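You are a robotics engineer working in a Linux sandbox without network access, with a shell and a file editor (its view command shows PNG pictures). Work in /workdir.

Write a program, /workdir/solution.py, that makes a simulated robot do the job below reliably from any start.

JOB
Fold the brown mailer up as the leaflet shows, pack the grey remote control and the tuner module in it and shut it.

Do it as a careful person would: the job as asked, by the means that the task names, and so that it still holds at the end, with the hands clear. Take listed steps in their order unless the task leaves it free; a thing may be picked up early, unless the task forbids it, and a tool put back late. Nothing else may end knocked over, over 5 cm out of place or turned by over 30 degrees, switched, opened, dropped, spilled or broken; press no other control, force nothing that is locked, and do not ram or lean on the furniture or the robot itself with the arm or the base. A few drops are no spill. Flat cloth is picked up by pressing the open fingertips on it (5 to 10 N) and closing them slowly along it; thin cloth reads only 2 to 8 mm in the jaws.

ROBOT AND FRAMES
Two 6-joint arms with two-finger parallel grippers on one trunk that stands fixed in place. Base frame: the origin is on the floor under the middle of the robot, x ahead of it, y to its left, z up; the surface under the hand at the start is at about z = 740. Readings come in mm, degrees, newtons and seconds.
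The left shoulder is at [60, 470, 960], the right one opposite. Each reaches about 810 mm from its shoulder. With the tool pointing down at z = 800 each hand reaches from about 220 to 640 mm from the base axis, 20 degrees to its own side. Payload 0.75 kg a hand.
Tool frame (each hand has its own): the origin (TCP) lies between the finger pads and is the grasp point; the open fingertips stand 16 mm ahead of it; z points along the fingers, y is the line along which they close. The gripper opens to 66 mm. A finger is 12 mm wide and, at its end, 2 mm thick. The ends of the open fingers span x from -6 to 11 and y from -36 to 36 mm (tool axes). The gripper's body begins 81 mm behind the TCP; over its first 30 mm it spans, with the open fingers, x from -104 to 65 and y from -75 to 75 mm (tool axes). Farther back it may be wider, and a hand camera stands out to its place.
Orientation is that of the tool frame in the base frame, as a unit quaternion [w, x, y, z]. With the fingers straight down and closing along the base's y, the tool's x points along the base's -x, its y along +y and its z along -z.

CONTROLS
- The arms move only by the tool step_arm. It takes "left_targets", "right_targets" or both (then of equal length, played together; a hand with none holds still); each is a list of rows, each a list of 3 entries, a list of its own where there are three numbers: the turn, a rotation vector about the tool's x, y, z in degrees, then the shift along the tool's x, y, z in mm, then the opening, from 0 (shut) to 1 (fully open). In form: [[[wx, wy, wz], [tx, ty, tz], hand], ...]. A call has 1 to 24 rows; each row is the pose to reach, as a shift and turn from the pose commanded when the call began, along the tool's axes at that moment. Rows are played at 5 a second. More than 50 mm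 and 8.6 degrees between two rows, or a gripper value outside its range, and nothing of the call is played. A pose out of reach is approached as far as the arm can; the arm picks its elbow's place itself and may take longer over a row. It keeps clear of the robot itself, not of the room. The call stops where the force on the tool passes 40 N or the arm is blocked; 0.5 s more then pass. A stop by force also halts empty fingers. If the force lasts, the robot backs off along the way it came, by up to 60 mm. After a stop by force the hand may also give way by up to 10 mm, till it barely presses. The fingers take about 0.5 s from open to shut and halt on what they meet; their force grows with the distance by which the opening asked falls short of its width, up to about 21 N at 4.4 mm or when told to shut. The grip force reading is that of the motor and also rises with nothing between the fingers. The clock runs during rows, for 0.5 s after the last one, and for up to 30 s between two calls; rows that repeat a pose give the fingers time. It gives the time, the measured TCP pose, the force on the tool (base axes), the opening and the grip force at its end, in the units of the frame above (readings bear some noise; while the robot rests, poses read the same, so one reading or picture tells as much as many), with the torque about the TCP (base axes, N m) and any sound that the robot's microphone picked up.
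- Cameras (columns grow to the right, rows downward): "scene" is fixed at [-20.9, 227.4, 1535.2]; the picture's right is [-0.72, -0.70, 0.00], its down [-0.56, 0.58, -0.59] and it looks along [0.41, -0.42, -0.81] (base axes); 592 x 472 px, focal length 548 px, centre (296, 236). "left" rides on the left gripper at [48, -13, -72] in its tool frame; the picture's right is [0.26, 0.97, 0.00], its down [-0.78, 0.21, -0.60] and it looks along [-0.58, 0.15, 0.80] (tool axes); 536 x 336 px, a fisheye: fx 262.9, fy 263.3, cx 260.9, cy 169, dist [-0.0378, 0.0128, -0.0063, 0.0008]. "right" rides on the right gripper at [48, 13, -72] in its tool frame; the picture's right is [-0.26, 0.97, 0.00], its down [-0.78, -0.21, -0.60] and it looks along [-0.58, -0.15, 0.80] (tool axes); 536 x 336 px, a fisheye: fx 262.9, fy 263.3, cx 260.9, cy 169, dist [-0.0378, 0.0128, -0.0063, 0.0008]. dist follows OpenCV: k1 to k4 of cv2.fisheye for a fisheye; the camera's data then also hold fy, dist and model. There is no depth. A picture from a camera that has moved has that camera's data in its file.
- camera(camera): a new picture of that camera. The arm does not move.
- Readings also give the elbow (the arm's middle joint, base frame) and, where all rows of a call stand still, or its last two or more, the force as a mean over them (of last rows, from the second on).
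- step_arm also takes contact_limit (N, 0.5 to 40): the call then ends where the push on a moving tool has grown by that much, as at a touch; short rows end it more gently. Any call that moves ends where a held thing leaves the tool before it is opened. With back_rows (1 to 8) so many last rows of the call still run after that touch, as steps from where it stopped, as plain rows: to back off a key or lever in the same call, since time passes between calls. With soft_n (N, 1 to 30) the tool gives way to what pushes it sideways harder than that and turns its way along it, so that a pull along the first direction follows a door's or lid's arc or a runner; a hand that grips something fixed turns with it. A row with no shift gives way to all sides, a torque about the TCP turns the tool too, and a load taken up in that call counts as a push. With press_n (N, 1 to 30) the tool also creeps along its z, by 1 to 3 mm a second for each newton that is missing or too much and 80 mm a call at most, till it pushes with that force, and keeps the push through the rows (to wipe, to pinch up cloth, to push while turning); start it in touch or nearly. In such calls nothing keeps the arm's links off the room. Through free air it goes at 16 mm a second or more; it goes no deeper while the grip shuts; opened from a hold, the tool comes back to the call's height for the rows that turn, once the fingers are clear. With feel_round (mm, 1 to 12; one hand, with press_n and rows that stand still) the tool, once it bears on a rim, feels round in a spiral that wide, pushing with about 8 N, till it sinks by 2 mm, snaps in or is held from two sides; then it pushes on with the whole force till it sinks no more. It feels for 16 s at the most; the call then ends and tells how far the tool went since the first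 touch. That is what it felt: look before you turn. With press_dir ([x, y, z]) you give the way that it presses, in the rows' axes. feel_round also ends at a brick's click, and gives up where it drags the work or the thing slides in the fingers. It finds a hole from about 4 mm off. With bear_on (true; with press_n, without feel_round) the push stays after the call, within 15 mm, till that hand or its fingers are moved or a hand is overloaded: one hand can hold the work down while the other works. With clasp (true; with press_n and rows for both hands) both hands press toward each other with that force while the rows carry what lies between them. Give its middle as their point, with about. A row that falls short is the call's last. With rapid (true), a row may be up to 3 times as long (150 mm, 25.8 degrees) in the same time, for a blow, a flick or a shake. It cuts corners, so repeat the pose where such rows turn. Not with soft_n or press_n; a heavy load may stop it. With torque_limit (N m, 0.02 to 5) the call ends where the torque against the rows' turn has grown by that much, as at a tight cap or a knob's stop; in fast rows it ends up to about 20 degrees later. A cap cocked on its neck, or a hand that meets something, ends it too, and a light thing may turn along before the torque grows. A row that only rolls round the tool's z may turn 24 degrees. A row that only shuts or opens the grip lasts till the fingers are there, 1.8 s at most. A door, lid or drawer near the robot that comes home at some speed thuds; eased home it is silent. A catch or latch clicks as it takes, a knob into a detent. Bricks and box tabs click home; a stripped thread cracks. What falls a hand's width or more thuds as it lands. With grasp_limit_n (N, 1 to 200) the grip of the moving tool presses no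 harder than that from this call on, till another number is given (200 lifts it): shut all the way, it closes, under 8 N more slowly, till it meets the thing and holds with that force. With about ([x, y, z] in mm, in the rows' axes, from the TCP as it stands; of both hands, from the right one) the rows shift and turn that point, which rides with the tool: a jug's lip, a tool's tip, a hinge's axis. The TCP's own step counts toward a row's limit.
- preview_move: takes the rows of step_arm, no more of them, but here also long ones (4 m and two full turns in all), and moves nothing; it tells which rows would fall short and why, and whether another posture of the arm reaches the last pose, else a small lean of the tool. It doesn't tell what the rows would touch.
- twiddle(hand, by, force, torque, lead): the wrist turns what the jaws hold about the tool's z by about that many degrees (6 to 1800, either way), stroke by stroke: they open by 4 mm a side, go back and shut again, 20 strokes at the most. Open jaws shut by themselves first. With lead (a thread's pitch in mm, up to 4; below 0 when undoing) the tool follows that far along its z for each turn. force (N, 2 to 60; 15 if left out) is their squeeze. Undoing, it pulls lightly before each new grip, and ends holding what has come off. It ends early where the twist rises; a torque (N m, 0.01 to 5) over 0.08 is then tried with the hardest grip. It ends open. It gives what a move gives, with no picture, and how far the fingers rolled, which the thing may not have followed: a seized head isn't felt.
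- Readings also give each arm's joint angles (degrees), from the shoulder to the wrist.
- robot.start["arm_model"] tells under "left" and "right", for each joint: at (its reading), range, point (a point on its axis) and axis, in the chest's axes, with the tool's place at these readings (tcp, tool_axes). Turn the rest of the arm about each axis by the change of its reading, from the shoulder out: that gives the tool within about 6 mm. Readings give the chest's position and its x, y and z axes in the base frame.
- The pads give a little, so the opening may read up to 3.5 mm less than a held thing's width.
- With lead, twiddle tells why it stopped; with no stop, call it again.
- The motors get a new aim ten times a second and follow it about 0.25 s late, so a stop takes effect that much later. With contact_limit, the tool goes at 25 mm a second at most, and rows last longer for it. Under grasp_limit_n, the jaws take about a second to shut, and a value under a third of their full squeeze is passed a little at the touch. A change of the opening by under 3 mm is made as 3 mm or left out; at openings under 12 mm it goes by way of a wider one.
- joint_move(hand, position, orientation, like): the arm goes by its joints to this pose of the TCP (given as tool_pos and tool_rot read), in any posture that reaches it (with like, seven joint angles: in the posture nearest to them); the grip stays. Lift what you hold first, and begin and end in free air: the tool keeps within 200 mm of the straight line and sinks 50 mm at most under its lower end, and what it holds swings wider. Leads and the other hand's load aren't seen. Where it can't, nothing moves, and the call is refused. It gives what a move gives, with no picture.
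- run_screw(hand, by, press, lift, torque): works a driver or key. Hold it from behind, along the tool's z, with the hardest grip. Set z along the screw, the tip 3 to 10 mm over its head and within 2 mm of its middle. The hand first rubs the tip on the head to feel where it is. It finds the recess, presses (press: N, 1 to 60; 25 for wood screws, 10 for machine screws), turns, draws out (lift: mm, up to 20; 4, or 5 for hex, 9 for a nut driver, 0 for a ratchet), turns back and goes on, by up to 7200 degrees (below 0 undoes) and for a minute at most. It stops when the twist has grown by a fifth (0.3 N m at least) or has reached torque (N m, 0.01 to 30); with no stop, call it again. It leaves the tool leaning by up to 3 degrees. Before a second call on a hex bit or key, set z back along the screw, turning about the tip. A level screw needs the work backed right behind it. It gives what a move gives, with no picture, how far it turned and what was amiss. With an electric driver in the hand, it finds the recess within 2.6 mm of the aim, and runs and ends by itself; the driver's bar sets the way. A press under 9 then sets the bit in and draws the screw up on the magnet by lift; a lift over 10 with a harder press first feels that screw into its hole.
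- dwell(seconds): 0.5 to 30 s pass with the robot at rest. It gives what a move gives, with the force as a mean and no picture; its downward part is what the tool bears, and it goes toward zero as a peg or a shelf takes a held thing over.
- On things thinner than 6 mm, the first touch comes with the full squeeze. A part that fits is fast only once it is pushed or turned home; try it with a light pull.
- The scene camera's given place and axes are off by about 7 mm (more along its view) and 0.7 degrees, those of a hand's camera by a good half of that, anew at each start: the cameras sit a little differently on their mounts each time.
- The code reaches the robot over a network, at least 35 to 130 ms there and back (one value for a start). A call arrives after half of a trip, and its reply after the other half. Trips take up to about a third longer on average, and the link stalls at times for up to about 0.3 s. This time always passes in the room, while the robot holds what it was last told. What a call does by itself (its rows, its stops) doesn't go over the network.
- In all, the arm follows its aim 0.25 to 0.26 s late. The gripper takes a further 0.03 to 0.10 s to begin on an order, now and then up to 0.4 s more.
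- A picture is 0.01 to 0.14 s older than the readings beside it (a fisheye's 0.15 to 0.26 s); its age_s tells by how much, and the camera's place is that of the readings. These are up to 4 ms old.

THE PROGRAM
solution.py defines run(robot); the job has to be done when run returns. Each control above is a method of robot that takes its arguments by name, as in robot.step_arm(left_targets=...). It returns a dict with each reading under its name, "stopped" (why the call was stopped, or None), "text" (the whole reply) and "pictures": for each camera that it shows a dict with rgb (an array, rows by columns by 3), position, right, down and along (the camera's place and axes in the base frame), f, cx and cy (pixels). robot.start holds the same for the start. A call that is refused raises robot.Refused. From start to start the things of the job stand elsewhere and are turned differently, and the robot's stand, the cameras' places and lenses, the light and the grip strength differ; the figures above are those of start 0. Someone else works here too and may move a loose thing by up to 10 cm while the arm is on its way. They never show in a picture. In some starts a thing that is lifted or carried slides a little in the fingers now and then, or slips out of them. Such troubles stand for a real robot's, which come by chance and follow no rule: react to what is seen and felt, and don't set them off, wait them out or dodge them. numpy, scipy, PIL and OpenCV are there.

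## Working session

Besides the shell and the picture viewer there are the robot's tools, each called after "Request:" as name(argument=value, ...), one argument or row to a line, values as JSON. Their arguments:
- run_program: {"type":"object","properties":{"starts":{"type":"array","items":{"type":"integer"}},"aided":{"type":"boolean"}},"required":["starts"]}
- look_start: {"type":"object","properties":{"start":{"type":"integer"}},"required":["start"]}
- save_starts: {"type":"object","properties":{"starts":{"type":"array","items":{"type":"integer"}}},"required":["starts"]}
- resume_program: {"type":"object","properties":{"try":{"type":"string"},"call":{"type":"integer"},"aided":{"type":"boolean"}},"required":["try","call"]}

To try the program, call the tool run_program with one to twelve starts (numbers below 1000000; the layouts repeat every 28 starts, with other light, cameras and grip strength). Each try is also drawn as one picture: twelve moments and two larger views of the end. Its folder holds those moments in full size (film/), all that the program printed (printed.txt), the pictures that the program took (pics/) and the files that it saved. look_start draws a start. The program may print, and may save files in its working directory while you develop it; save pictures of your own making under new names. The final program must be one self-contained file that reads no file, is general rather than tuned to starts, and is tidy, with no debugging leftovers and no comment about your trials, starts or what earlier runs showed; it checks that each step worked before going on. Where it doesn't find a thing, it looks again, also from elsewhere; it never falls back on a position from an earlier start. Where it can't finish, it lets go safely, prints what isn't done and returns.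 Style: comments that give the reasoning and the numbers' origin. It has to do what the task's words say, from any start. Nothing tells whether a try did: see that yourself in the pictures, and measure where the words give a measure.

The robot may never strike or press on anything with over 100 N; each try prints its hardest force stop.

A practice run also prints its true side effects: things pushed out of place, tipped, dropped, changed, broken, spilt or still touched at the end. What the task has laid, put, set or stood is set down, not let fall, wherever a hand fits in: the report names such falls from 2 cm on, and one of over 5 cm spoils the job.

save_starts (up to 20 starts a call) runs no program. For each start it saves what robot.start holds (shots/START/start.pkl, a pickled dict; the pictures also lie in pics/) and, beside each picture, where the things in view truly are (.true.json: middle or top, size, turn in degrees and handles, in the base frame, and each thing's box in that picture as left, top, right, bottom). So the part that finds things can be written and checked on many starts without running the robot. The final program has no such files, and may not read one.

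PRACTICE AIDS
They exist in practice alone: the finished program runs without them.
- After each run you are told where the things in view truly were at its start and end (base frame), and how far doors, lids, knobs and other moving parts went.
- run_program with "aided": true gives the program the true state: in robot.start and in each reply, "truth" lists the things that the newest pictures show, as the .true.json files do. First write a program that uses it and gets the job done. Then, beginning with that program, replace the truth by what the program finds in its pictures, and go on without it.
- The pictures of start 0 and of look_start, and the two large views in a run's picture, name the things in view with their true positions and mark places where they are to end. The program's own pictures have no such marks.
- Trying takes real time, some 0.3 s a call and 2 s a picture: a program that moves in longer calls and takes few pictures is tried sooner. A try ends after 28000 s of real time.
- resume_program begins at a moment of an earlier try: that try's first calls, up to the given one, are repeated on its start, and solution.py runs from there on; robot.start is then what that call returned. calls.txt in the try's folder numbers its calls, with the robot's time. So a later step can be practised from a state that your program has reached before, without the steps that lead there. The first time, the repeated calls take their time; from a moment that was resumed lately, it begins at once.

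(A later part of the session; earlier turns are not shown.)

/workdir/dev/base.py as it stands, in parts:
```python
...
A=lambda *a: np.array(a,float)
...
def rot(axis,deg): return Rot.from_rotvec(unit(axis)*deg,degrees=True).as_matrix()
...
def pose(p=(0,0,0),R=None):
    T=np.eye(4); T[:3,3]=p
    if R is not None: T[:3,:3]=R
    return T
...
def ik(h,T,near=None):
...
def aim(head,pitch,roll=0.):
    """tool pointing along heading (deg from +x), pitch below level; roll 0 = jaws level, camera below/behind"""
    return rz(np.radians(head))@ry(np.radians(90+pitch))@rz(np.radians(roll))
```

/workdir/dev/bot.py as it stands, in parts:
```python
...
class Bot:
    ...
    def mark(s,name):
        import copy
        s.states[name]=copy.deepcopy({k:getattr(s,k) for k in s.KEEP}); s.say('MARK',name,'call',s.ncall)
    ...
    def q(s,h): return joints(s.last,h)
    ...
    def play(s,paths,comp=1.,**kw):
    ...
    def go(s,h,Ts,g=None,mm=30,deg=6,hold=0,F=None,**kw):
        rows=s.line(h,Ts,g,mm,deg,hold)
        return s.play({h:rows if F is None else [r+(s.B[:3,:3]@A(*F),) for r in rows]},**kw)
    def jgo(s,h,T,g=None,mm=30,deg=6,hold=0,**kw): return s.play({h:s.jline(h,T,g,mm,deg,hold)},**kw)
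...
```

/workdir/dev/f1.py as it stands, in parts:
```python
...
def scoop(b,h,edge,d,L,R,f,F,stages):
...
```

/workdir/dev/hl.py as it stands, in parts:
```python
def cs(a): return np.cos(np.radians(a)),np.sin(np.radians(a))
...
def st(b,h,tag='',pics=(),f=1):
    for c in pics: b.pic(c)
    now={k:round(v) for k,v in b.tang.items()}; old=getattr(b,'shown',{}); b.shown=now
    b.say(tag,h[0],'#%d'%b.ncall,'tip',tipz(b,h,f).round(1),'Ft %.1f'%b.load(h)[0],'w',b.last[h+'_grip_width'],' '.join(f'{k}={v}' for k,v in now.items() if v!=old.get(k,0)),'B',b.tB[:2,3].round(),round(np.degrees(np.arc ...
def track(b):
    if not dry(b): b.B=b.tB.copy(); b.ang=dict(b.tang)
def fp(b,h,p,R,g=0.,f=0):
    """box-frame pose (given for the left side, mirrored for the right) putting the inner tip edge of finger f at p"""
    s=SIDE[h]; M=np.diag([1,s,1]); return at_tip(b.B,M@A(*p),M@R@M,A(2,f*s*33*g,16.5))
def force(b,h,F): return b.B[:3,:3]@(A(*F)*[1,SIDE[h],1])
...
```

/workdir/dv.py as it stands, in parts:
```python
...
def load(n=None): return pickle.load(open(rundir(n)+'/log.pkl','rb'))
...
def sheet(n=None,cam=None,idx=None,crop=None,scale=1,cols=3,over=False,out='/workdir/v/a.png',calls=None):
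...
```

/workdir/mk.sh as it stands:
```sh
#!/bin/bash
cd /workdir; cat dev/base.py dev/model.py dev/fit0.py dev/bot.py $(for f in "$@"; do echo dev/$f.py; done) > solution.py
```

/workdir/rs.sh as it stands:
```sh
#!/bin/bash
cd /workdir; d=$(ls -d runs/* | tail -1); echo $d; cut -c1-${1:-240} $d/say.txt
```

```bash
cd /workdir && ./rs.sh 170; ls runs/036_start10 runs/036_start10/pics runs/036_start10/film
```

```text
runs/036_start10
under r #102 tip [-18.5 179.6   5.7] Ft -0.0 w 65.8 fearL=-6 fearR=79 topR=1 innerR=32 front=73 bearR=87 B [376.  -2.] 1
 30 r #103 tip [-18.8 159.   43.5] Ft 0.9 w 66.1 outerR=25 topR=7 innerR=48 B [376.  -2.] 1
 60 r #104 tip [-20.7 125.5  72.1] Ft 0.3 w 66.1 outerR=60 topR=6 innerR=44 B [376.  -2.] 1
 90 r #105 tip [-19.8  85.5  80.3] Ft 0.5 w 65.8 fearR=89 outerR=89 innerR=43 front=71 B [376.  -2.] 1
 over r #106 tip [-21.5  68.   84.6] Ft 0.3 w 19.9 topR=8 innerR=59 front=70 B [376.  -2.] 1
 spread r #107 tip [-21.3  82.9  68.2] Ft -0.8 w 45.4 fearR=92 outerR=75 topR=11 innerR=97 B [376.  -2.] 1
 179 r #109 tip [-22.5  35.   95.4] Ft -2.7 w 45.9 fearR=110 outerR=83 topR=10 innerR=98 front=72 B [376.  -2.] 1
 210 r #111 tip [-22.   32.9  82.8] Ft -3.5 w 37.0 fearR=122 outerR=88 topR=9 front=75 B [376.  -2.] 1
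 240 r #113 tip [-21.8  35.2  72.2] Ft -3.8 w 28.3 fearR=131 outerR=91 front=78 B [376.  -2.] 1
 261 r #115 tip [-21.4  44.   66.1] Ft -3.6 w 16.0 fearR=137 outerR=93 front=81 B [376.  -2.] 1
MARK rolled call 115
shut r #117 tip [-19.6  59.   61.9] Ft -3.2 w 0.0 fearR=143 outerR=95 topR=13 innerR=93 front=83 B [376.  -2.] 1
open r #119 tip [-19.4  65.   65.1] Ft -4.2 w 29.7 fearR=122 outerR=89 topR=9 innerR=98 front=77 B [376.  -2.] 1
runs/036_start10:
calls.txt
film
film.png
log.pkl
pics
printed.txt
say.txt
solution.py
states.pkl

runs/036_start10/film:
00_202s.png
01_202s.png
02_215s.png
03_215s.png
04_215s.png
05_215s.png
06_229s.png
07_229s.png
08_229s.png
09_229s.png
10_238s.png
11_238s.png

runs/036_start10/pics:
130_right.json
130_right.png
141_left.json
141_left.png
144_left.json
144_left.png
146_left.json
146_left.png
148_left.json
148_left.png
150_left.json
150_left.png
152_left.json
152_left.png
```

View /workdir/runs/036_start10/film.png

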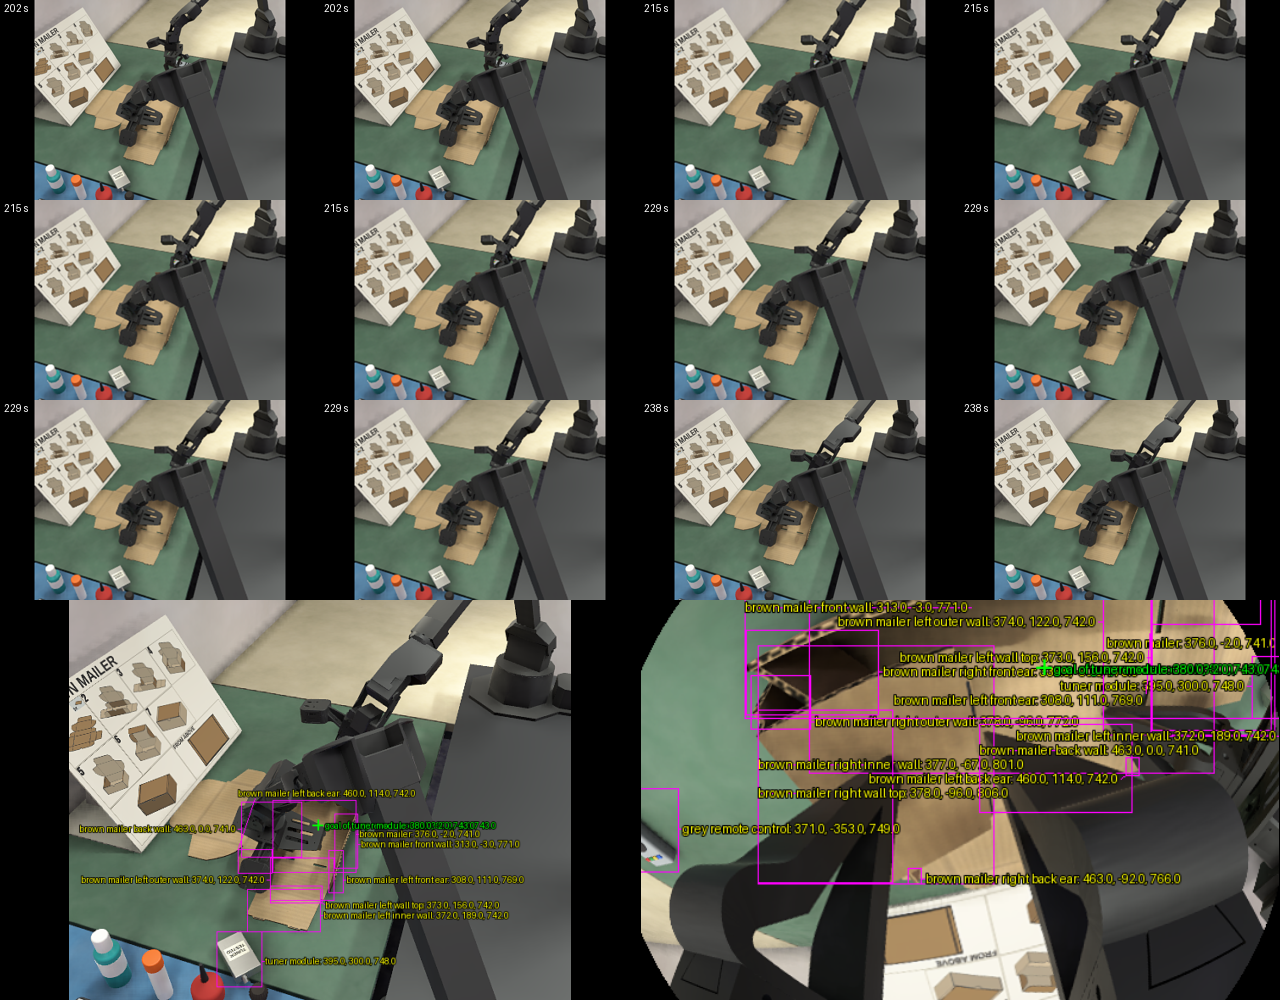

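```bash
cd /workdir && cat dv.py | head -40; python3 -c "
import cv2,numpy as np,glob
fs=sorted(glob.glob('runs/036_start10/pics/*_left.png'))
im=[cv2.imread(f) for f in fs]
cv2.imwrite('v/a.png',np.vstack([np.hstack(im[:3]),np.hstack(im[3:6])]))
"
```

```text
import glob,sys,os,json
exec(open('/workdir/dev/base.py').read()); exec(open('/workdir/dev/model.py').read())
from tools import mosaic
def rundir(n=None):
    ds=sorted(glob.glob('/workdir/runs/*')); return ds[-1] if n is None else [d for d in ds if os.path.basename(d).startswith('%03d_'%n)][0]
def load(n=None): return pickle.load(open(rundir(n)+'/log.pkl','rb'))
exec(open('/workdir/dev/fit0.py').read())
exec(open('/workdir/dev/bot.py').read())
def sheet(n=None,cam=None,idx=None,crop=None,scale=1,cols=3,over=False,out='/workdir/v/a.png',calls=None):
    ims=[]
    P=[e for e in load(n) if e['kind']=='pic' and (cam is None or e['cam'] in cam) and (calls is None or e['ncall'] in calls)]
    for e in (P if idx is None else [P[i] for i in idx]):
        h=e['cam']; pic=e['r']['pictures'][h]; im=np.clip(pic['rgb'][...,::-1].astype(float)**.8*3.2,0,255).astype(np.uint8)
        if h=='scene' and crop is None: im=im[68:404,28:564]
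        if over and h!='scene': im=overlay(pic,e['tool'][h]@mount(h,e['x'][h]),e['B'],e['tang'],im=im.copy())
        if crop: im=im[crop[1]:crop[3],crop[0]:crop[2]]
        im=cv2.resize(im,None,fx=scale,fy=scale,interpolation=cv2.INTER_CUBIC if scale>1 else cv2.INTER_AREA); cv2.putText(im,f"{e['ncall']}{h[0]}",(3,14),0,.5,(0,255,255),1); ims.append(im)
    mosaic(ims,out,cols,1)
exec(open('/workdir/clear.py').read())
```

View /workdir/v/a.png

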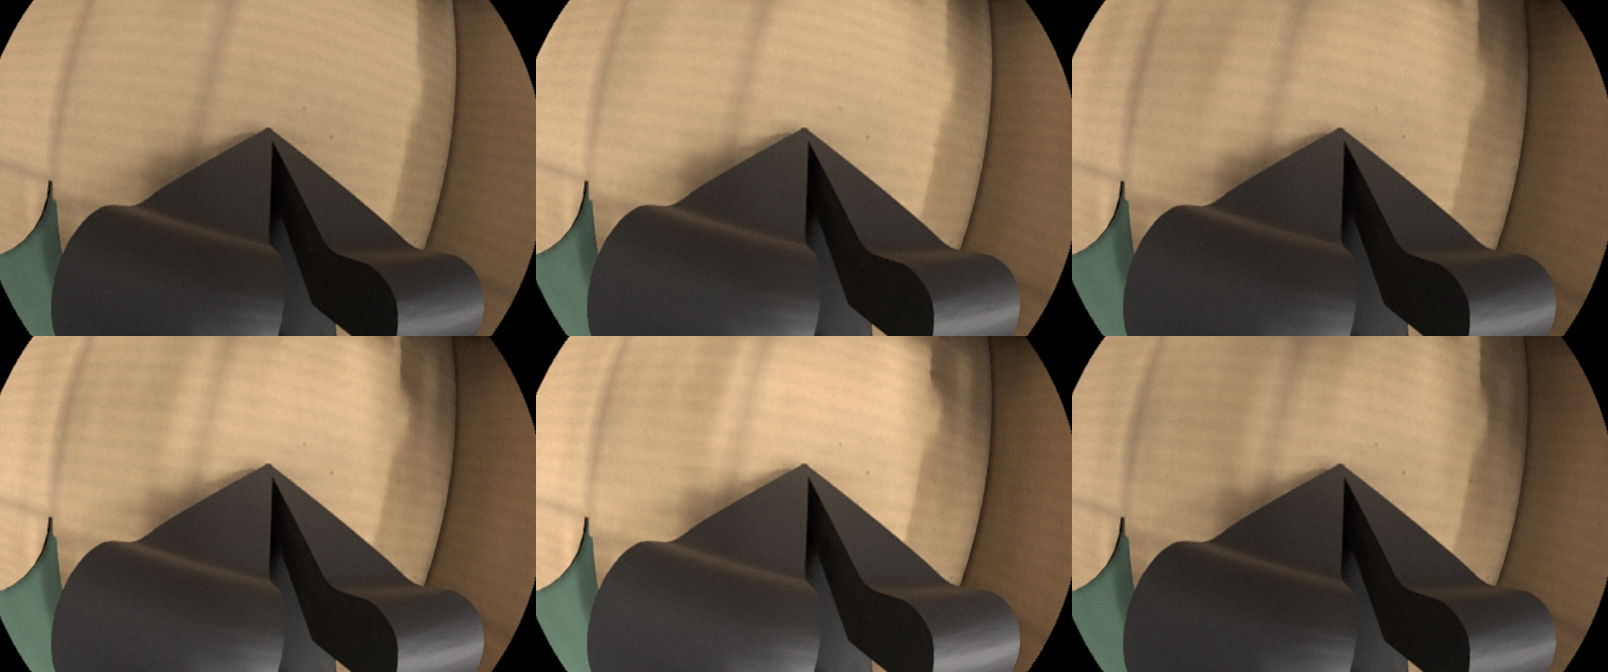

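```bash
cd /workdir && cat clear.py | head -50; python3 -c "
from dv import *
for roll in (90,-90):
  for Y,z in ((215,20),(150,70),(70,90),(70,50)):
    out=[]
    for p in (45,55,60,70,80,90,100):
        M=np.diag([1,-1,1]); R=M@aim(-90,p,roll)@M; T=pose(A(372-10,-Y,740+z)-16*R[:,2],R); q=ik('right',T)
        out.append('%d:%s'%(p,q[3:].round().astype(int)))
    print(roll,Y,z,' '.join(out))
"
```

```text
"""Rough gripper shape and clearances, for dry runs and overlays."""
def _box(x,y,z,step=6.):
    ax=[np.linspace(a,b,max(2,int((b-a)/step)+1)) for a,b in(x,y,z)]; G=np.stack(np.meshgrid(*ax,indexing='ij'),-1); m=np.zeros(G.shape[:3],bool)
    m[[0,-1]]=True; m[:,[0,-1]]=True; m[:,:,[0,-1]]=True; return G[m]
def _finger(z0,z1):
    out=[]
    for z in np.arange(z0,z1,-3.):
        yi=np.interp(-z,[-16.5,50,74],[0,7,9]); yo=np.interp(-z,[-16.5,18,50,74],[2,20,31,40]); xa=np.interp(-z,[-16.5,50],[-3.5,-27]); xb=np.interp(-z,[-16.5,50],[7.5,28])
        out.append(_box((xa,xb),(yi,yo),(z,z+.01),4.))
    return np.concatenate(out)
FTIP,FROOT=_finger(16.5,-25),_finger(-25,-82)
BODY=np.concatenate([_box((-36,28),(-52,52),(-108,-76)),_box((-104,-36),(-21,21),(-128,-84)),_box((-28,28),(-32,32),(-225,-108),9)])
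def shape(h,g):
    cam=_box((30,65),(-13*SIDE[h]-17,-13*SIDE[h]+17),(-100,-70))
    fs=lambda F:np.concatenate([(F+[0,33*g,0])*[1,s,1] for s in(1,-1)])
    return {'tip':fs(FTIP),'root':fs(FROOT),'body':np.concatenate([BODY,cam])}
def poly_dist(P,poly):
    poly=np.array(poly,float); a=poly; e=np.roll(poly,-1,0)-a; d=P[:,None,:2]-a; t=np.clip((d*e).sum(-1)/(e*e).sum(-1),0,1)
    r=np.linalg.norm(d-t[...,None]*e,axis=-1).min(1)
    cr=((a[:,1]>P[:,None,1])!=((a+e)[:,1]>P[:,None,1]))&(d[...,0]<e[:,0]*d[...,1]/np.where(e[:,1]==0,1e-9,e[:,1]))
    return np.hypot(np.where(cr.sum(1)%2,0,r),P[:,2])-1.4
def clearances(B,ang,Ts,gs,hands):
    from scipy.spatial import cKDTree
    T=panel_poses(B,ang); out={}; W={h:{k:xf(Ts[h],v) for k,v in shape(h,gs[h]).items()} for h in SIDE}
    for h in hands:
        for k,P in W[h].items():
            if k=='tip': continue
            out[h[0]+k,'table']=P[:,2].min()-740; out[h[0]+k,'deck']=np.hypot(np.maximum(P[:,0]-185,0),np.maximum(P[:,2]-833,0)).min()
            for n in PANELS:
                Q=xf(inv(T[n]),P); Q=Q[abs(Q[:,2])<15]
                if len(Q): out[h[0]+k,n]=poly_dist(Q,PANELS[n][3]).min()
    al={h:np.concatenate(list(W[h].values())) for h in SIDE}
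    out['l','r']=cKDTree(al['left']).query(al['right'][::2],distance_upper_bound=60)[0].min()
    return out
def draw_shape(im,pic,C,T,h,g,scale=1):
    for k,P in shape(h,g).items():
        for u in project(pic,C,xf(T,P[::3])): cv2.circle(im,tuple(((u+.5)*scale).astype(int)),0,{'tip':(0,0,255),'root':(0,255,0),'body':(255,255,0)}[k],1)
def render(B,ang,Ts,gs,views=((200,25),(270,10),(180,85)),size=420,k=1.0,at=(0,0,70)):
    ims=[]; T=panel_poses(B,ang)
    for az,el in views:
        R=aim(az+180,el,0); R=np.c_[-R[:,1],R[:,0],R[:,2]]; c=xf(B,at); im=np.full((size,size,3),255,np.uint8); it=[]
        pr=lambda P:((P-c)@R)
        for n in PANELS:
            P=np.array(PANELS[n][3],float); Q=pr(xf(T[n],np.c_[P,0*P[:,0]])); it.append((Q[:,2].mean(),Q))
        for d,Q in sorted(it,key=lambda a:-a[0]): u=(Q[:,:2]*k+size/2).astype(np.int32); cv2.fillPoly(im,[u],(150,200,230)); cv2.polylines(im,[u],True,(40,70,120),1,cv2.LINE_AA)
        for h in SIDE:
            for kk,P in shape(h,gs[h]).items():
                for u in (pr(xf(Ts[h],P[::2]))[:,:2]*k+size/2).astype(int): cv2.circle(im,tuple(u),0,(200,0,0) if h=='left' else (0,0,200),1)
        ims.append(im)
    return ims
90 215 20 45:[ 84  42 123] 55:[ 71  34 141] 60:[ 61  31 153] 70:[ 36  30 180] 80:[  15   34 -156] 90:[   0   42 -140] 100:[  -9   52 -130]
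90 150 70 45:[ 79  39 142] 55:[ 59  34 164] 60:[ 47  34 177] 70:[  26   37 -160] 80:[  10   45 -144] 90:[   0   55 -133] 100:[  -7   66 -127]
90 70 90 45:[ 74  35 158] 55:[  50   34 -176] 60:[  38   36 -164] 70:[  20   44 -146] 80:[   8   54 -134] 90:[   0   66 -127] 100:[  -6   79 -123]
90 70 50 45:[ 83  33 148] 55:[ 57  30 175] 60:[  44   31 -171] 70:[  22   38 -149] 80:[   8   49 -135] 90:[   0   61 -127] 100:[  -6   74 -123]
-90 215 20 45:[ 84  42 -57] 55:[ 71  34 -39] 60:[ 61  31 -27] 70:[36 30  0] 80:[15 34 24] 90:[ 0 42 40] 100:[-9 52 50]
-90 150 70 45:[ 79  39 -38] 55:[ 59  34 -16] 60:[47 34 -3] 70:[26 37 20] 80:[10 45 36] 90:[ 0 55 47] 100:[-7 66 53]
-90 70 90 45:[ 74  35 -22] 55:[50 34  4] 60:[38 36 16] 70:[20 44 34] 80:[ 8 54 46] 90:[ 0 66 53] 100:[-6 79 57]
-90 70 50 45:[ 83  33 -32] 55:[57 30 -5] 60:[44 31  9] 70:[22 38 31] 80:[ 8 49 45] 90:[ 0 61 53] 100:[-6 74 57]
```

```bash
cd /workdir && cat > dev/f2.py <<'E'
def dr(a): return A(*cs(a))
O2=A(93.3,1.4)
def side_scoop(b,h,N=9,top=34):
    track(b); scoop(b,h,(-3,221),(0,-1),60,aim(-90,82,-90),1,N,[range(1,22),range(22,top+1,1)]); track(b); b.mark('scooped')
def side_roll(b,h,X=-18,r=38,tilt=-15):
    track(b); n=LR[h]
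    def put(P,p,o,F=(0,0),f=-1): return fp(b,h,(X,*P),aim(-90,p,-90)@rot((0,1,0),tilt),o/66,f),o/66,force(b,h,(0,*F))
    b.jgo(h,put((232,45),50,0)[0],0.); b.go(h,put((226,10),42,0)[0],mm=12,hold=1); b.go(h,[put(P,42,0)[0] for P in((203,10),(175,36))],mm=4); st(b,h,'under')
    def rise(a): return put(O2+89*dr(a+17),np.interp(a,[30,90],[42,70]),0,1.*dr(a+110))
    for aa in (range(8,31,2),range(33,61,3),range(63,94,3)):
        b.ang['outer'+n]=aa[0]; b.play({h:[rise(a) for a in aa]}); st(b,h,f' {aa[-1]}')
    def roll(f):
        p=np.interp(f,[140,150,175,200,240,270],[70,78,78,74,82,91]); top=np.interp(f,[140,205,270],[6,12,88])
        P=O2+61.1*dr(92)+6.8*dr(92+top)+np.interp(f,[140,190],[31,r])*dr(f)+2*dr(f-90)
        yb=np.interp(f,[140,160,180,196],[66,106,104,94.5])
        return put(P,p,np.clip((yb-P[0])/cs(p)[1],0,66),np.interp(f,[180,270],[1,0])*dr(f+70))
    for ff in (range(140,161,2),range(162,181,2),range(182,201,2),range(203,222,3),range(224,243,3),range(245,262,3)):
        b.ang.update({'outer'+n:90,'top'+n:(ff[3]-90)/2,'inner'+n:(ff[3]-90)/2}); b.play({h:[roll(f) for f in ff]}); st(b,h,f' {ff[-1]}',[h],f=-1)
    b.mark('rolled')
    b.go(h,put((90,24),90,0.)[0],0.,hold=4); st(b,h,'shut',[h])
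    b.go(h,b.want[h],.5,hold=3); st(b,h,'open',[h])
E
./mk.sh hl f1 f2 m && python3 dry.py 10 31 scooped
```

```text
101 ['side_roll:444', 'main:461'] 16 rroot/innerR:8@14 
102 ['side_roll:447', 'main:461'] 12 rroot/innerR:2@0 
103 ['side_roll:447', 'main:461'] 10 rroot/innerR:-1@4 margin 10
104 ['side_roll:447', 'main:461'] 11 rroot/innerR:-1@4 margin 10
111 ['side_roll:454', 'main:461'] 7 rbody/lid:5@6 rbody/tuck:7@4 rbody/wingR:5@6 
113 ['side_roll:454', 'main:461'] 7 rbody/lid:5@6 rbody/tuck:8@0 rbody/wingR:4@6 
115 ['side_roll:454', 'main:461'] 6 rroot/outerR:5@5 rroot/topR:5@5 rbody/lid:4@5 rbody/wingR:4@5 
117 ['side_roll:456', 'main:461'] 5 rroot/fearR:-1@0 rroot/outerR:-0@0 rroot/topR:-0@0 rroot/innerR:-1@0 rbody/lid:4@0 rbody/wingR:4@0 
119 ['side_roll:457', 'main:461'] 4 rbody/lid:4@0 rbody/wingR:4@0 
dry ok 14 calls
```

Request:
resume_program(
  try="031_start10",
  call=99,
  aided=true,
)

```text
start 10: the program ran to its end; ended at 237 s after 22 calls; force stops 1, the hardest at 47 N; side effects: mailer right inner is still touched; picture: runs/037_start10/film.png
truly, at the start (base frame, mm): brown mailer middle [372.0, -4.0, 741.0], turned -90.0 degrees; grey remote control middle [371.0, -353.0, 749.0], turned 87.0 degrees; brown mailer inside top [376.0, -3.0, 743.0], turned -90.0 degrees; tuner module middle [395.0, 300.0, 748.0], turned 51.0 degrees; brown mailer right front ear middle [287.0, -119.0, 741.0], turned to -0.0 degrees (shut 90.0, open 0.0); brown mailer right outer wall middle [372.0, -128.0, 741.0], turned to -0.0 degrees (shut 90.0, open 0.0); brown mailer right wall top middle [373.0, -161.0, 741.0], turned to 0.0 degrees (shut 90.0, open 0.0); brown mailer right inner wall middle [373.0, -195.0, 741.0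], turned to 0.0 degrees (shut 90.0, open 0.0); brown mailer left front ear middle [285.0, 111.0, 741.0], turned to -0.0 degrees (shut 90.0, open 0.0); brown mailer front wall middle [285.0, -4.0, 741.0], turned to 0.0 degrees (shut 90.0, open 0.0); brown mailer left outer wall middle [371.0, 120.0, 741.0], turned to -0.0 degrees (shut 90.0, open 0.0); brown mailer right back ear middle [458.0, -118.0, 741.0], turned to 0.0 degrees (shut 90.0, open 0.0); brown mailer left wall top middle [370.0, 154.0, 741.0], turned to 0.0 degrees (shut 90.0, open 0.0); brown mailer left inner wall middle [370.0, 188.0, 741.0], turned to 0.0 degrees (shut 90.0, open 0.0); brown mailer back wall middle [459.0, -3.0, 741.0], turned to -0.0 degrees (shut 90.0, open 0.0); brown mailer left back ear middle [456.0, 112.0, 741.0], turned to 0.0 degrees (shut 90.0, open 0.0)
truly, at the end (base frame, mm): brown mailer middle [376.0, -4.0, 741.0], turned -89.0 degrees; grey remote control middle [374.0, -326.0, 749.0], turned 87.0 degrees; brown mailer inside top [380.0, -4.0, 743.0], turned -89.0 degrees; tuner module middle [395.0, 300.0, 748.0], turned 51.0 degrees; brown mailer right inner wall middle [378.0, -72.0, 788.0], turned to 101.8 degrees (shut 90.0, open 0.0); brown mailer right wall top middle [378.0, -97.0, 806.0], turned to 31.0 degrees (shut 90.0, open 0.0); brown mailer right front ear middle [336.0, -95.0, 777.0], turned to 89.0 degrees (shut 90.0, open 0.0); brown mailer right outer wall middle [378.0, -98.0, 772.0], turned to 88.8 degrees (shut 90.0, open 0.0); brown mailer left outer wall middle [374.0, 120.0, 742.0], turned to 0.1 degrees (shut 90.0, open 0.0); brown mailer left back ear middle [460.0, 113.0, 742.0], turned to 0.4 degrees (shut 90.0, open 0.0); brown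 mailer back wall middle [464.0, -2.0, 742.0], turned to 0.0 degrees (shut 90.0, open 0.0); brown mailer front wall middle [310.0, -5.0, 770.0], turned to 70.9 degrees (shut 90.0, open 0.0); brown mailer left wall top middle [373.0, 154.0, 742.0], turned to -0.1 degrees (shut 90.0, open 0.0); brown mailer left front ear middle [306.0, 109.0, 768.0], turned to -5.7 degrees (shut 90.0, open 0.0); brown mailer right back ear middle [464.0, -93.0, 766.0], turned to 87.1 degrees (shut 90.0, open 0.0); brown mailer left inner wall middle [372.0, 187.0, 742.0], turned to -0.1 degrees (shut 90.0, open 0.0)
truly, parts that move: brown mailer right front ear turns from 90 (shut) to 0 (open) degrees: -0 at the start, -0 to 100.6 on the way, 89 at the end; brown mailer right outer wall turns from 90 (shut) to 0 (open) degrees: -0 at the start, -0 to 93.7 on the way, 88.8 at the end; brown mailer right wall top turns from 90 (shut) to 0 (open) degrees: 0 at the start, 0 to 34.8 on the way, 31 at the end; brown mailer right inner wall turns from 90 (shut) to 0 (open) degrees: 0 at the start, 0 to 119.2 on the way, 101.8 at the end; brown mailer left front ear turns from 90 (shut) to 0 (open) degrees: -0 at the start, -5.8 to -0 on the way, -5.7 at the end; brown mailer front wall turns from 90 (shut) to 0 (open) degrees: 0 at the start, 0 to 72.7 on the way, 70.9 at the end; brown mailer left outer wall turns from 90 (shut) to 0 (open) degrees: -0 at the start, -0 to 0.5 on the way, 0.1 at the end; brown mailer right back ear turns from 90 (shut) to 0 (open) degrees: 0 at the start, 0 to 87.2 on the way, 87.1 at the end
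```

```bash
cd /workdir && ./rs.sh 170; python3 -c "
from dv import *
sheet(cam=['right'],cols=4,scale=.7)"
```

```text
runs/037_start10
under r #102 tip [-18.6 176.1  34.4] Ft 0.1 w 0.0 fearL=-6 fearR=79 outerR=6 topR=7 innerR=53 front=73 bearR=87 B [376.  -2.] 1
 30 r #103 tip [-18.4 154.2  66.8] Ft 0.6 w 0.0 outerR=30 topR=8 B [376.  -2.] 1
 60 r #104 tip [-19.4 111.9  90.9] Ft 0.5 w 0.0 outerR=48 topR=11 innerR=68 B [376.  -2.] 1
 93 r #105 tip [-19.4  62.4  84.4] Ft 0.5 w 0.0 fearR=85 outerR=80 innerR=72 front=71 B [376.  -2.] 1
 160 r #107 tip [-19.1  55.7  83. ] Ft 0.2 w 48.2 fearR=84 outerR=76 topR=10 innerR=81 front=70 B [376.  -2.] 1
 180 r #109 tip [-18.9  43.3  84.8] Ft -0.8 w 50.4 fearR=87 outerR=84 topR=14 innerR=86 B [376.  -2.] 1
 200 r #111 tip [-18.6  38.2  76.3] Ft -1.4 w 42.3 fearR=90 outerR=90 topR=12 innerR=119 B [376.  -2.] 1
 221 r #113 tip [-18.5  39.3  71.7] Ft -1.8 w 37.5 fearR=95 outerR=92 topR=21 innerR=112 front=71 B [376.  -2.] 1
 242 r #115 tip [-18.2  45.5  66.3] Ft -2.2 w 27.7 fearR=99 outerR=93 topR=30 innerR=102 B [376.  -2.] 1
 260 r #117 tip [-17.7  51.4  62.8] Ft -2.3 w 20.2 fearR=101 outerR=94 topR=34 innerR=98 B [376.  -2.] 1
MARK rolled call 117
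STOP stopped in row 2 (right hand): the force on the tool passed its limit 
shut r #119 tip [-16.   71.1  60.4] Ft -0.0 w 9.8 fearR=100 innerR=94 B [377.  -1.] 1
open r #121 tip [-16.6  80.   61. ] Ft -0.5 w 32.5 fearR=89 outerR=89 topR=31 innerR=102 B [376.  -4.] 1
```

View /workdir/v/a.png

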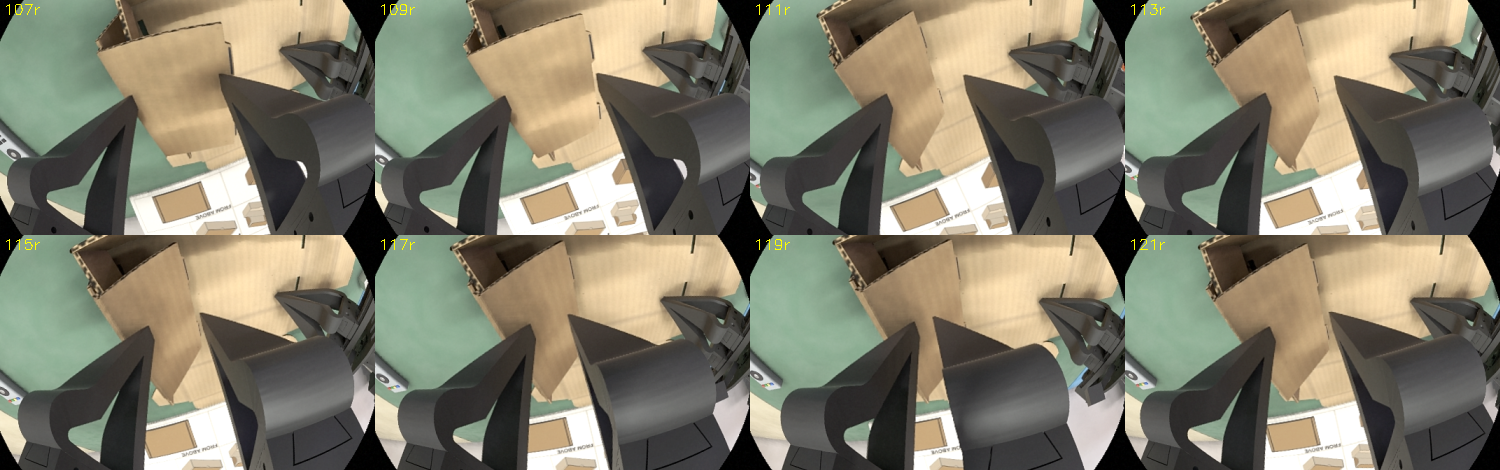

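```bash
cd /workdir && python3 -c "
from dv import *
for e in load():
    tr=e['r'].get('truth') or []
    tr=tr['things'] if isinstance(tr,dict) else tr
    print(e['ncall'],e['r'].get('t'),[t['centre'] for t in tr if 'remote' in t['name'] and 'goal' not in t['name']],e['r'].get('right_ft_force'),end=' | ')
"; cat runs/037_start10/printed.txt | tail -5 | cut -c1-300
```

```text
100 204.4 [[371.0, -353.0, 749.0]] [5.4, 1.6, -4.6] | 101 206.0 [[373.0, -352.0, 749.0]] [-9.3, -6.0, 28.5] | 102 209.9 [[374.0, -326.0, 749.0]] [-1.5, -1.3, -5.8] | 103 212.9 [[374.0, -326.0, 749.0]] [-0.1, -3.1, -5.5] | 104 215.8 [[374.0, -326.0, 749.0]] [-2.7, -3.7, 2.8] | 105 218.6 [[374.0, -326.0, 749.0]] [-4.4, -7.3, 1.4] | 106 221.5 [[374.0, -326.0, 749.0]] [4.2, 4.6, 0.4] | 107 None [[374.0, -326.0, 749.0]] None | 108 224.5 [[374.0, -326.0, 749.0]] [-3.7, 0.6, 19.4] | 109 None [[374.0, -326.0, 749.0]] None | 110 227.3 [[374.0, -326.0, 749.0]] [0.1, 4.0, 18.6] | 111 None [[374.0, -326.0, 749.0]] None | 112 229.4 [[374.0, -326.0, 749.0]] [-7.2, -6.0, 25.0] | 113 None [[374.0, -326.0, 749.0]] None | 114 231.6 [[374.0, -326.0, 749.0]] [-9.8, -9.3, 30.5] | 115 None [[374.0, -326.0, 749.0]] None | 116 233.6 [[374.0, -326.0, 749.0]] [-11.1, -10.8, 34.4] | 117 None [[374.0, -326.0, 749.0]] None | 118 234.6 [[374.0, -326.0, 749.0]] [-0.2, 0.3, 3.0] | 119 None [[374.0, -326.0, 749.0]] None | 120 236.4 [[374.0, -326.0, 749.0]] [3.0, 5.7, 2.6] | 121 None [[374.0, -326.0, 749.0]] None | 
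```

```bash
cd /workdir && sed -i 's/BODY=np.concatenate(\[_box((-36,28),(-52,52),(-108,-76)),/BODY=np.concatenate([_box((-36,28),(-52,52),(-81,-76)),_box((-36,28),(-75,75),(-108,-81)),/' clear.py && sed -i "s/out\[h\[0\]+k,'table'\]=P\[:,2\].min()-740;/out[h[0]+k,'table']=(P[:,2]-np.where(abs(P[:,1])>235,18,0)).min()-740;/" clear.py && python3 - <<'E'
import re
s=open('/workdir/dev/f2.py').read()
i=s.index("    b.jgo(h,put((232,45)")
s=s[:i]+'''    b.jgo(h,put((232,45),50,0)[0],0.); b.go(h,put((226,12),50,0)[0],mm=12,hold=1); b.go(h,[put(P,50,0)[0] for P in((205,12),(186,26),(171,34))],mm=4); st(b,h,'under',f=-1)
    def rise(a): return put(O2+np.interp(a,[8,40],[84,80])*dr(a+15),np.interp(a,[40,90],[50,70]),0,1.*dr(a+110))
    for aa in (range(10,31,2),range(33,61,3),range(63,94,3)):
        b.ang['outer'+n]=aa[0]; b.ang['inner'+n]=50; b.play({h:[rise(a) for a in aa]}); st(b,h,f' {aa[-1]}',f=-1)
    b.play({h:[put(w[:2],w[2],w[3],(-1,0)) for w in A([66,81,74,0],[64,83,78,20],[64,84,78,45],[64,84,78,66],[64,84,72,66],[64,84,66,66],[63,84,60,66],[62,83,55,66])]}); st(b,h,' behind',f=-1)
    def roll(f):
        p=np.interp(f,[158,180,200,240,270],[55,60,68,82,91]); top=np.interp(f,[140,205,270],[6,12,88])
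        P=O2+61.1*dr(92)+6.8*dr(92+top)+np.interp(f,[158,190],[33,r])*dr(f)+2*dr(f-90)
        yb=np.interp(f,[158,168],[112,94])
        return put(P,p,np.clip((yb-P[0])/cs(p)[1],0,66),np.interp(f,[180,270],[1,0])*dr(f+70))
    for ff in (range(159,171,1),range(172,187,2),range(188,207,2),range(209,222,3),range(224,243,3),range(245,262,3)):
        b.ang.update({'outer'+n:90,'top'+n:(ff[3]-90)/2,'inner'+n:(ff[3]-90)/2}); b.play({h:[roll(f) for f in ff]}); st(b,h,f' {ff[-1]}',[h],f=-1)
    b.mark('rolled')
    b.go(h,put((90,24),90,0.)[0],0.,hold=4); st(b,h,'shut',[h])
    b.go(h,b.want[h],.5,hold=3); st(b,h,'open',[h])
'''
open('/workdir/dev/f2.py','w').write(s)
s=open('/workdir/dev/hl.py').read()
s=s.replace("'Ft %.1f'%b.load(h)[0],","'F',(b.B[:3,:3].T@b.last[h+'_ft_force']).round().astype(int),")
open('/workdir/dev/hl.py','w').write(s)
E
./mk.sh hl f1 f2 m && python3 dry.py 10 31 scooped
```

```text
100 ['side_roll:444', 'main:462'] 4 rroot/table:7@2 
101 ['side_roll:444', 'main:462'] 17 rroot/table:7@0 
102 ['side_roll:447', 'main:462'] 11 rroot/innerR:-1@0 
103 ['side_roll:447', 'main:462'] 10 rroot/innerR:-1@8 margin 9
104 ['side_roll:447', 'main:462'] 11 rroot/innerR:-1@10 margin 10
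105 ['side_roll:448', 'main:462'] 8 rroot/innerR:-1@0 rbody/tuck:8@0 margin 8
106 ['side_roll:455', 'main:462'] 12  margin 7
108 ['side_roll:455', 'main:462'] 8  margin 8
110 ['side_roll:455', 'main:462'] 10  margin 10
112 ['side_roll:455', 'main:462'] 5 rbody/lid:7@4 rbody/wingR:5@4 
114 ['side_roll:455', 'main:462'] 7 rbody/lid:5@6 rbody/wingR:4@6 
116 ['side_roll:455', 'main:462'] 6 rroot/outerR:5@5 rroot/topR:5@5 rbody/lid:4@5 rbody/wingR:4@5 
118 ['side_roll:457', 'main:462'] 5 rroot/fearR:-1@0 rroot/outerR:-0@0 rroot/topR:-0@0 rroot/innerR:-1@0 rbody/lid:4@0 rbody/wingR:4@0 
120 ['side_roll:458', 'main:462'] 4 rbody/lid:4@0 rbody/wingR:4@0 
dry ok 15 calls
```

Request:
resume_program(
  try="031_start10",
  call=99,
  aided=true,
)

```text
start 10: the program ran to its end; ended at 239 s after 23 calls; force stops 0; side effects: mailer is still touched; mailer right side is still touched; mailer right inner is still touched; picture: runs/038_start10/film.png
truly, at the start (base frame, mm): brown mailer middle [372.0, -4.0, 741.0], turned -90.0 degrees; grey remote control middle [371.0, -353.0, 749.0], turned 87.0 degrees; brown mailer inside top [376.0, -3.0, 743.0], turned -90.0 degrees; tuner module middle [395.0, 300.0, 748.0], turned 51.0 degrees; brown mailer right front ear middle [287.0, -119.0, 741.0], turned to -0.0 degrees (shut 90.0, open 0.0); brown mailer right outer wall middle [372.0, -128.0, 741.0], turned to -0.0 degrees (shut 90.0, open 0.0); brown mailer right wall top middle [373.0, -161.0, 741.0], turned to 0.0 degrees (shut 90.0, open 0.0); brown mailer right inner wall middle [373.0, -195.0, 741.0], turned to 0.0 degrees (shut 90.0, open 0.0); brown mailer left front ear middle [285.0, 111.0, 741.0], turned to -0.0 degrees (shut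 90.0, open 0.0); brown mailer front wall middle [285.0, -4.0, 741.0], turned to 0.0 degrees (shut 90.0, open 0.0); brown mailer left outer wall middle [371.0, 120.0, 741.0], turned to -0.0 degrees (shut 90.0, open 0.0); brown mailer right back ear middle [458.0, -118.0, 741.0], turned to 0.0 degrees (shut 90.0, open 0.0); brown mailer left wall top middle [370.0, 154.0, 741.0], turned to 0.0 degrees (shut 90.0, open 0.0); brown mailer left inner wall middle [370.0, 188.0, 741.0], turned to 0.0 degrees (shut 90.0, open 0.0); brown mailer back wall middle [459.0, -3.0, 741.0], turned to -0.0 degrees (shut 90.0, open 0.0); brown mailer left back ear middle [456.0, 112.0, 741.0], turned to 0.0 degrees (shut 90.0, open 0.0)
truly, at the end (base frame, mm): brown mailer middle [376.0, -2.0, 741.0], turned -89.0 degrees; grey remote control middle [371.0, -353.0, 749.0], turned 87.0 degrees; brown mailer inside top [380.0, -2.0, 743.0], turned -89.0 degrees; tuner module middle [395.0, 300.0, 748.0], turned 51.0 degrees; brown mailer right inner wall middle [377.0, -73.0, 786.0], turned to 111.7 degrees (shut 90.0, open 0.0); brown mailer right wall top middle [378.0, -95.0, 806.0], turned to 27.1 degrees (shut 90.0, open 0.0); brown mailer right front ear middle [336.0, -94.0, 777.0], turned to 89.3 degrees (shut 90.0, open 0.0); brown mailer right outer wall middle [378.0, -96.0, 772.0], turned to 89.4 degrees (shut 90.0, open 0.0); brown mailer left outer wall middle [373.0, 121.0, 742.0], turned to 0.1 degrees (shut 90.0, open 0.0); brown mailer left back ear middle [459.0, 114.0, 742.0], turned to 0.2 degrees (shut 90.0, open 0.0); brown mailer back wall middle [463.0, -1.0, 742.0], turned to 0.0 degrees (shut 90.0, open 0.0); brown mailer front wall middle [310.0, -4.0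, 770.0], turned to 71.7 degrees (shut 90.0, open 0.0); brown mailer left wall top middle [373.0, 155.0, 742.0], turned to -0.0 degrees (shut 90.0, open 0.0); brown mailer left front ear middle [305.0, 111.0, 768.0], turned to -5.7 degrees (shut 90.0, open 0.0); brown mailer left inner wall middle [372.0, 189.0, 742.0], turned to -0.0 degrees (shut 90.0, open 0.0); brown mailer left lid wing middle [547.0, 106.0, 742.0], turned to 0.1 degrees (shut 90.0, open 0.0)
truly, parts that move: brown mailer right front ear turns from 90 (shut) to 0 (open) degrees: -0 at the start, -0 to 105.4 on the way, 89.3 at the end; brown mailer right outer wall turns from 90 (shut) to 0 (open) degrees: -0 at the start, -0 to 95.2 on the way, 89.4 at the end; brown mailer right wall top turns from 90 (shut) to 0 (open) degrees: 0 at the start, 0 to 28.5 on the way, 27.1 at the end; brown mailer right inner wall turns from 90 (shut) to 0 (open) degrees: 0 at the start, 0 to 118.2 on the way, 111.7 at the end; brown mailer left front ear turns from 90 (shut) to 0 (open) degrees: -0 at the start, -5.8 to -0 on the way, -5.7 at the end; brown mailer front wall turns from 90 (shut) to 0 (open) degrees: 0 at the start, 0 to 72.7 on the way, 71.7 at the end; brown mailer left outer wall turns from 90 (shut) to 0 (open) degrees: -0 at the start, -0 to 0.1 on the way, 0.1 at the end; brown mailer right back ear turns from 90 (shut) to 0 (open) degrees: 0 at the start, 0 to 87.2 on the way, 87.2 at the end
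```

```bash
cd /workdir && ./rs.sh 170; python3 -c "
from dv import *
sheet(cam=['right'],cols=4,scale=.7)"
```

```text
runs/038_start10
under r #102 tip [-18.1 171.4  34.1] F [ 0 -3 -5] w 0.0 fearL=-6 fearR=79 outerR=5 topR=8 innerR=60 front=73 bearR=87 B [376.  -2.] 1
 30 r #103 tip [-17.7 150.4  60.6] F [-1 -3 -4] w 0.0 outerR=28 topR=10 innerR=62 B [376.  -2.] 1
 60 r #104 tip [-17.3 112.5  82.8] F [-3 -6  1] w 0.0 outerR=61 topR=9 innerR=56 B [376.  -2.] 1
 93 r #105 tip [-17.5  65.9  79.4] F [-4 -7  4] w 0.0 fearR=101 outerR=94 topR=10 innerR=59 front=71 B [376.  -2.] 1
 behind r #106 tip [-20.7  57.9  86.7] F [1 0 4] w 66.1 fearR=86 outerR=82 topR=11 innerR=69 B [376.  -2.] 1
 170 r #108 tip [-19.5  54.3  77.6] F [-3 -6  4] w 45.1 fearR=94 outerR=92 topR=9 innerR=71 B [376.  -2.] 1
 186 r #110 tip [-19.   49.6  67.8] F [-5 -5  2] w 48.4 fearR=105 outerR=95 topR=11 innerR=81 B [376.  -2.] 1
 206 r #112 tip [-18.4  52.9  54.9] F [-4 -6  4] w 42.6 fearR=93 outerR=91 innerR=104 front=70 B [376.  -2.] 1
 221 r #114 tip [-17.6  56.6  45.6] F [-5 -6  5] w 37.5 fearR=92 topR=10 innerR=118 B [376.  -2.] 1
 242 r #116 tip [-17.1  59.6  40.9] F [-6 -9 13] w 33.6 fearR=90 outerR=90 topR=22 innerR=114 front=71 B [376.  -2.] 1
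 260 r #118 tip [-16.7  61.1  38.6] F [-6 -7 15] w 31.9 fearR=89 topR=26 innerR=113 B [376.  -2.] 1
MARK rolled call 118
shut r #120 tip [-17.   95.2  36.9] F [-5 -3 14] w 31.6 topR=28 innerR=112 B [376.  -2.] 1
open r #122 tip [-17.7  95.8  34.6] F [ 0  2 10] w 36.4 outerR=89 topR=27 front=72 B [376.  -2.] 1
```

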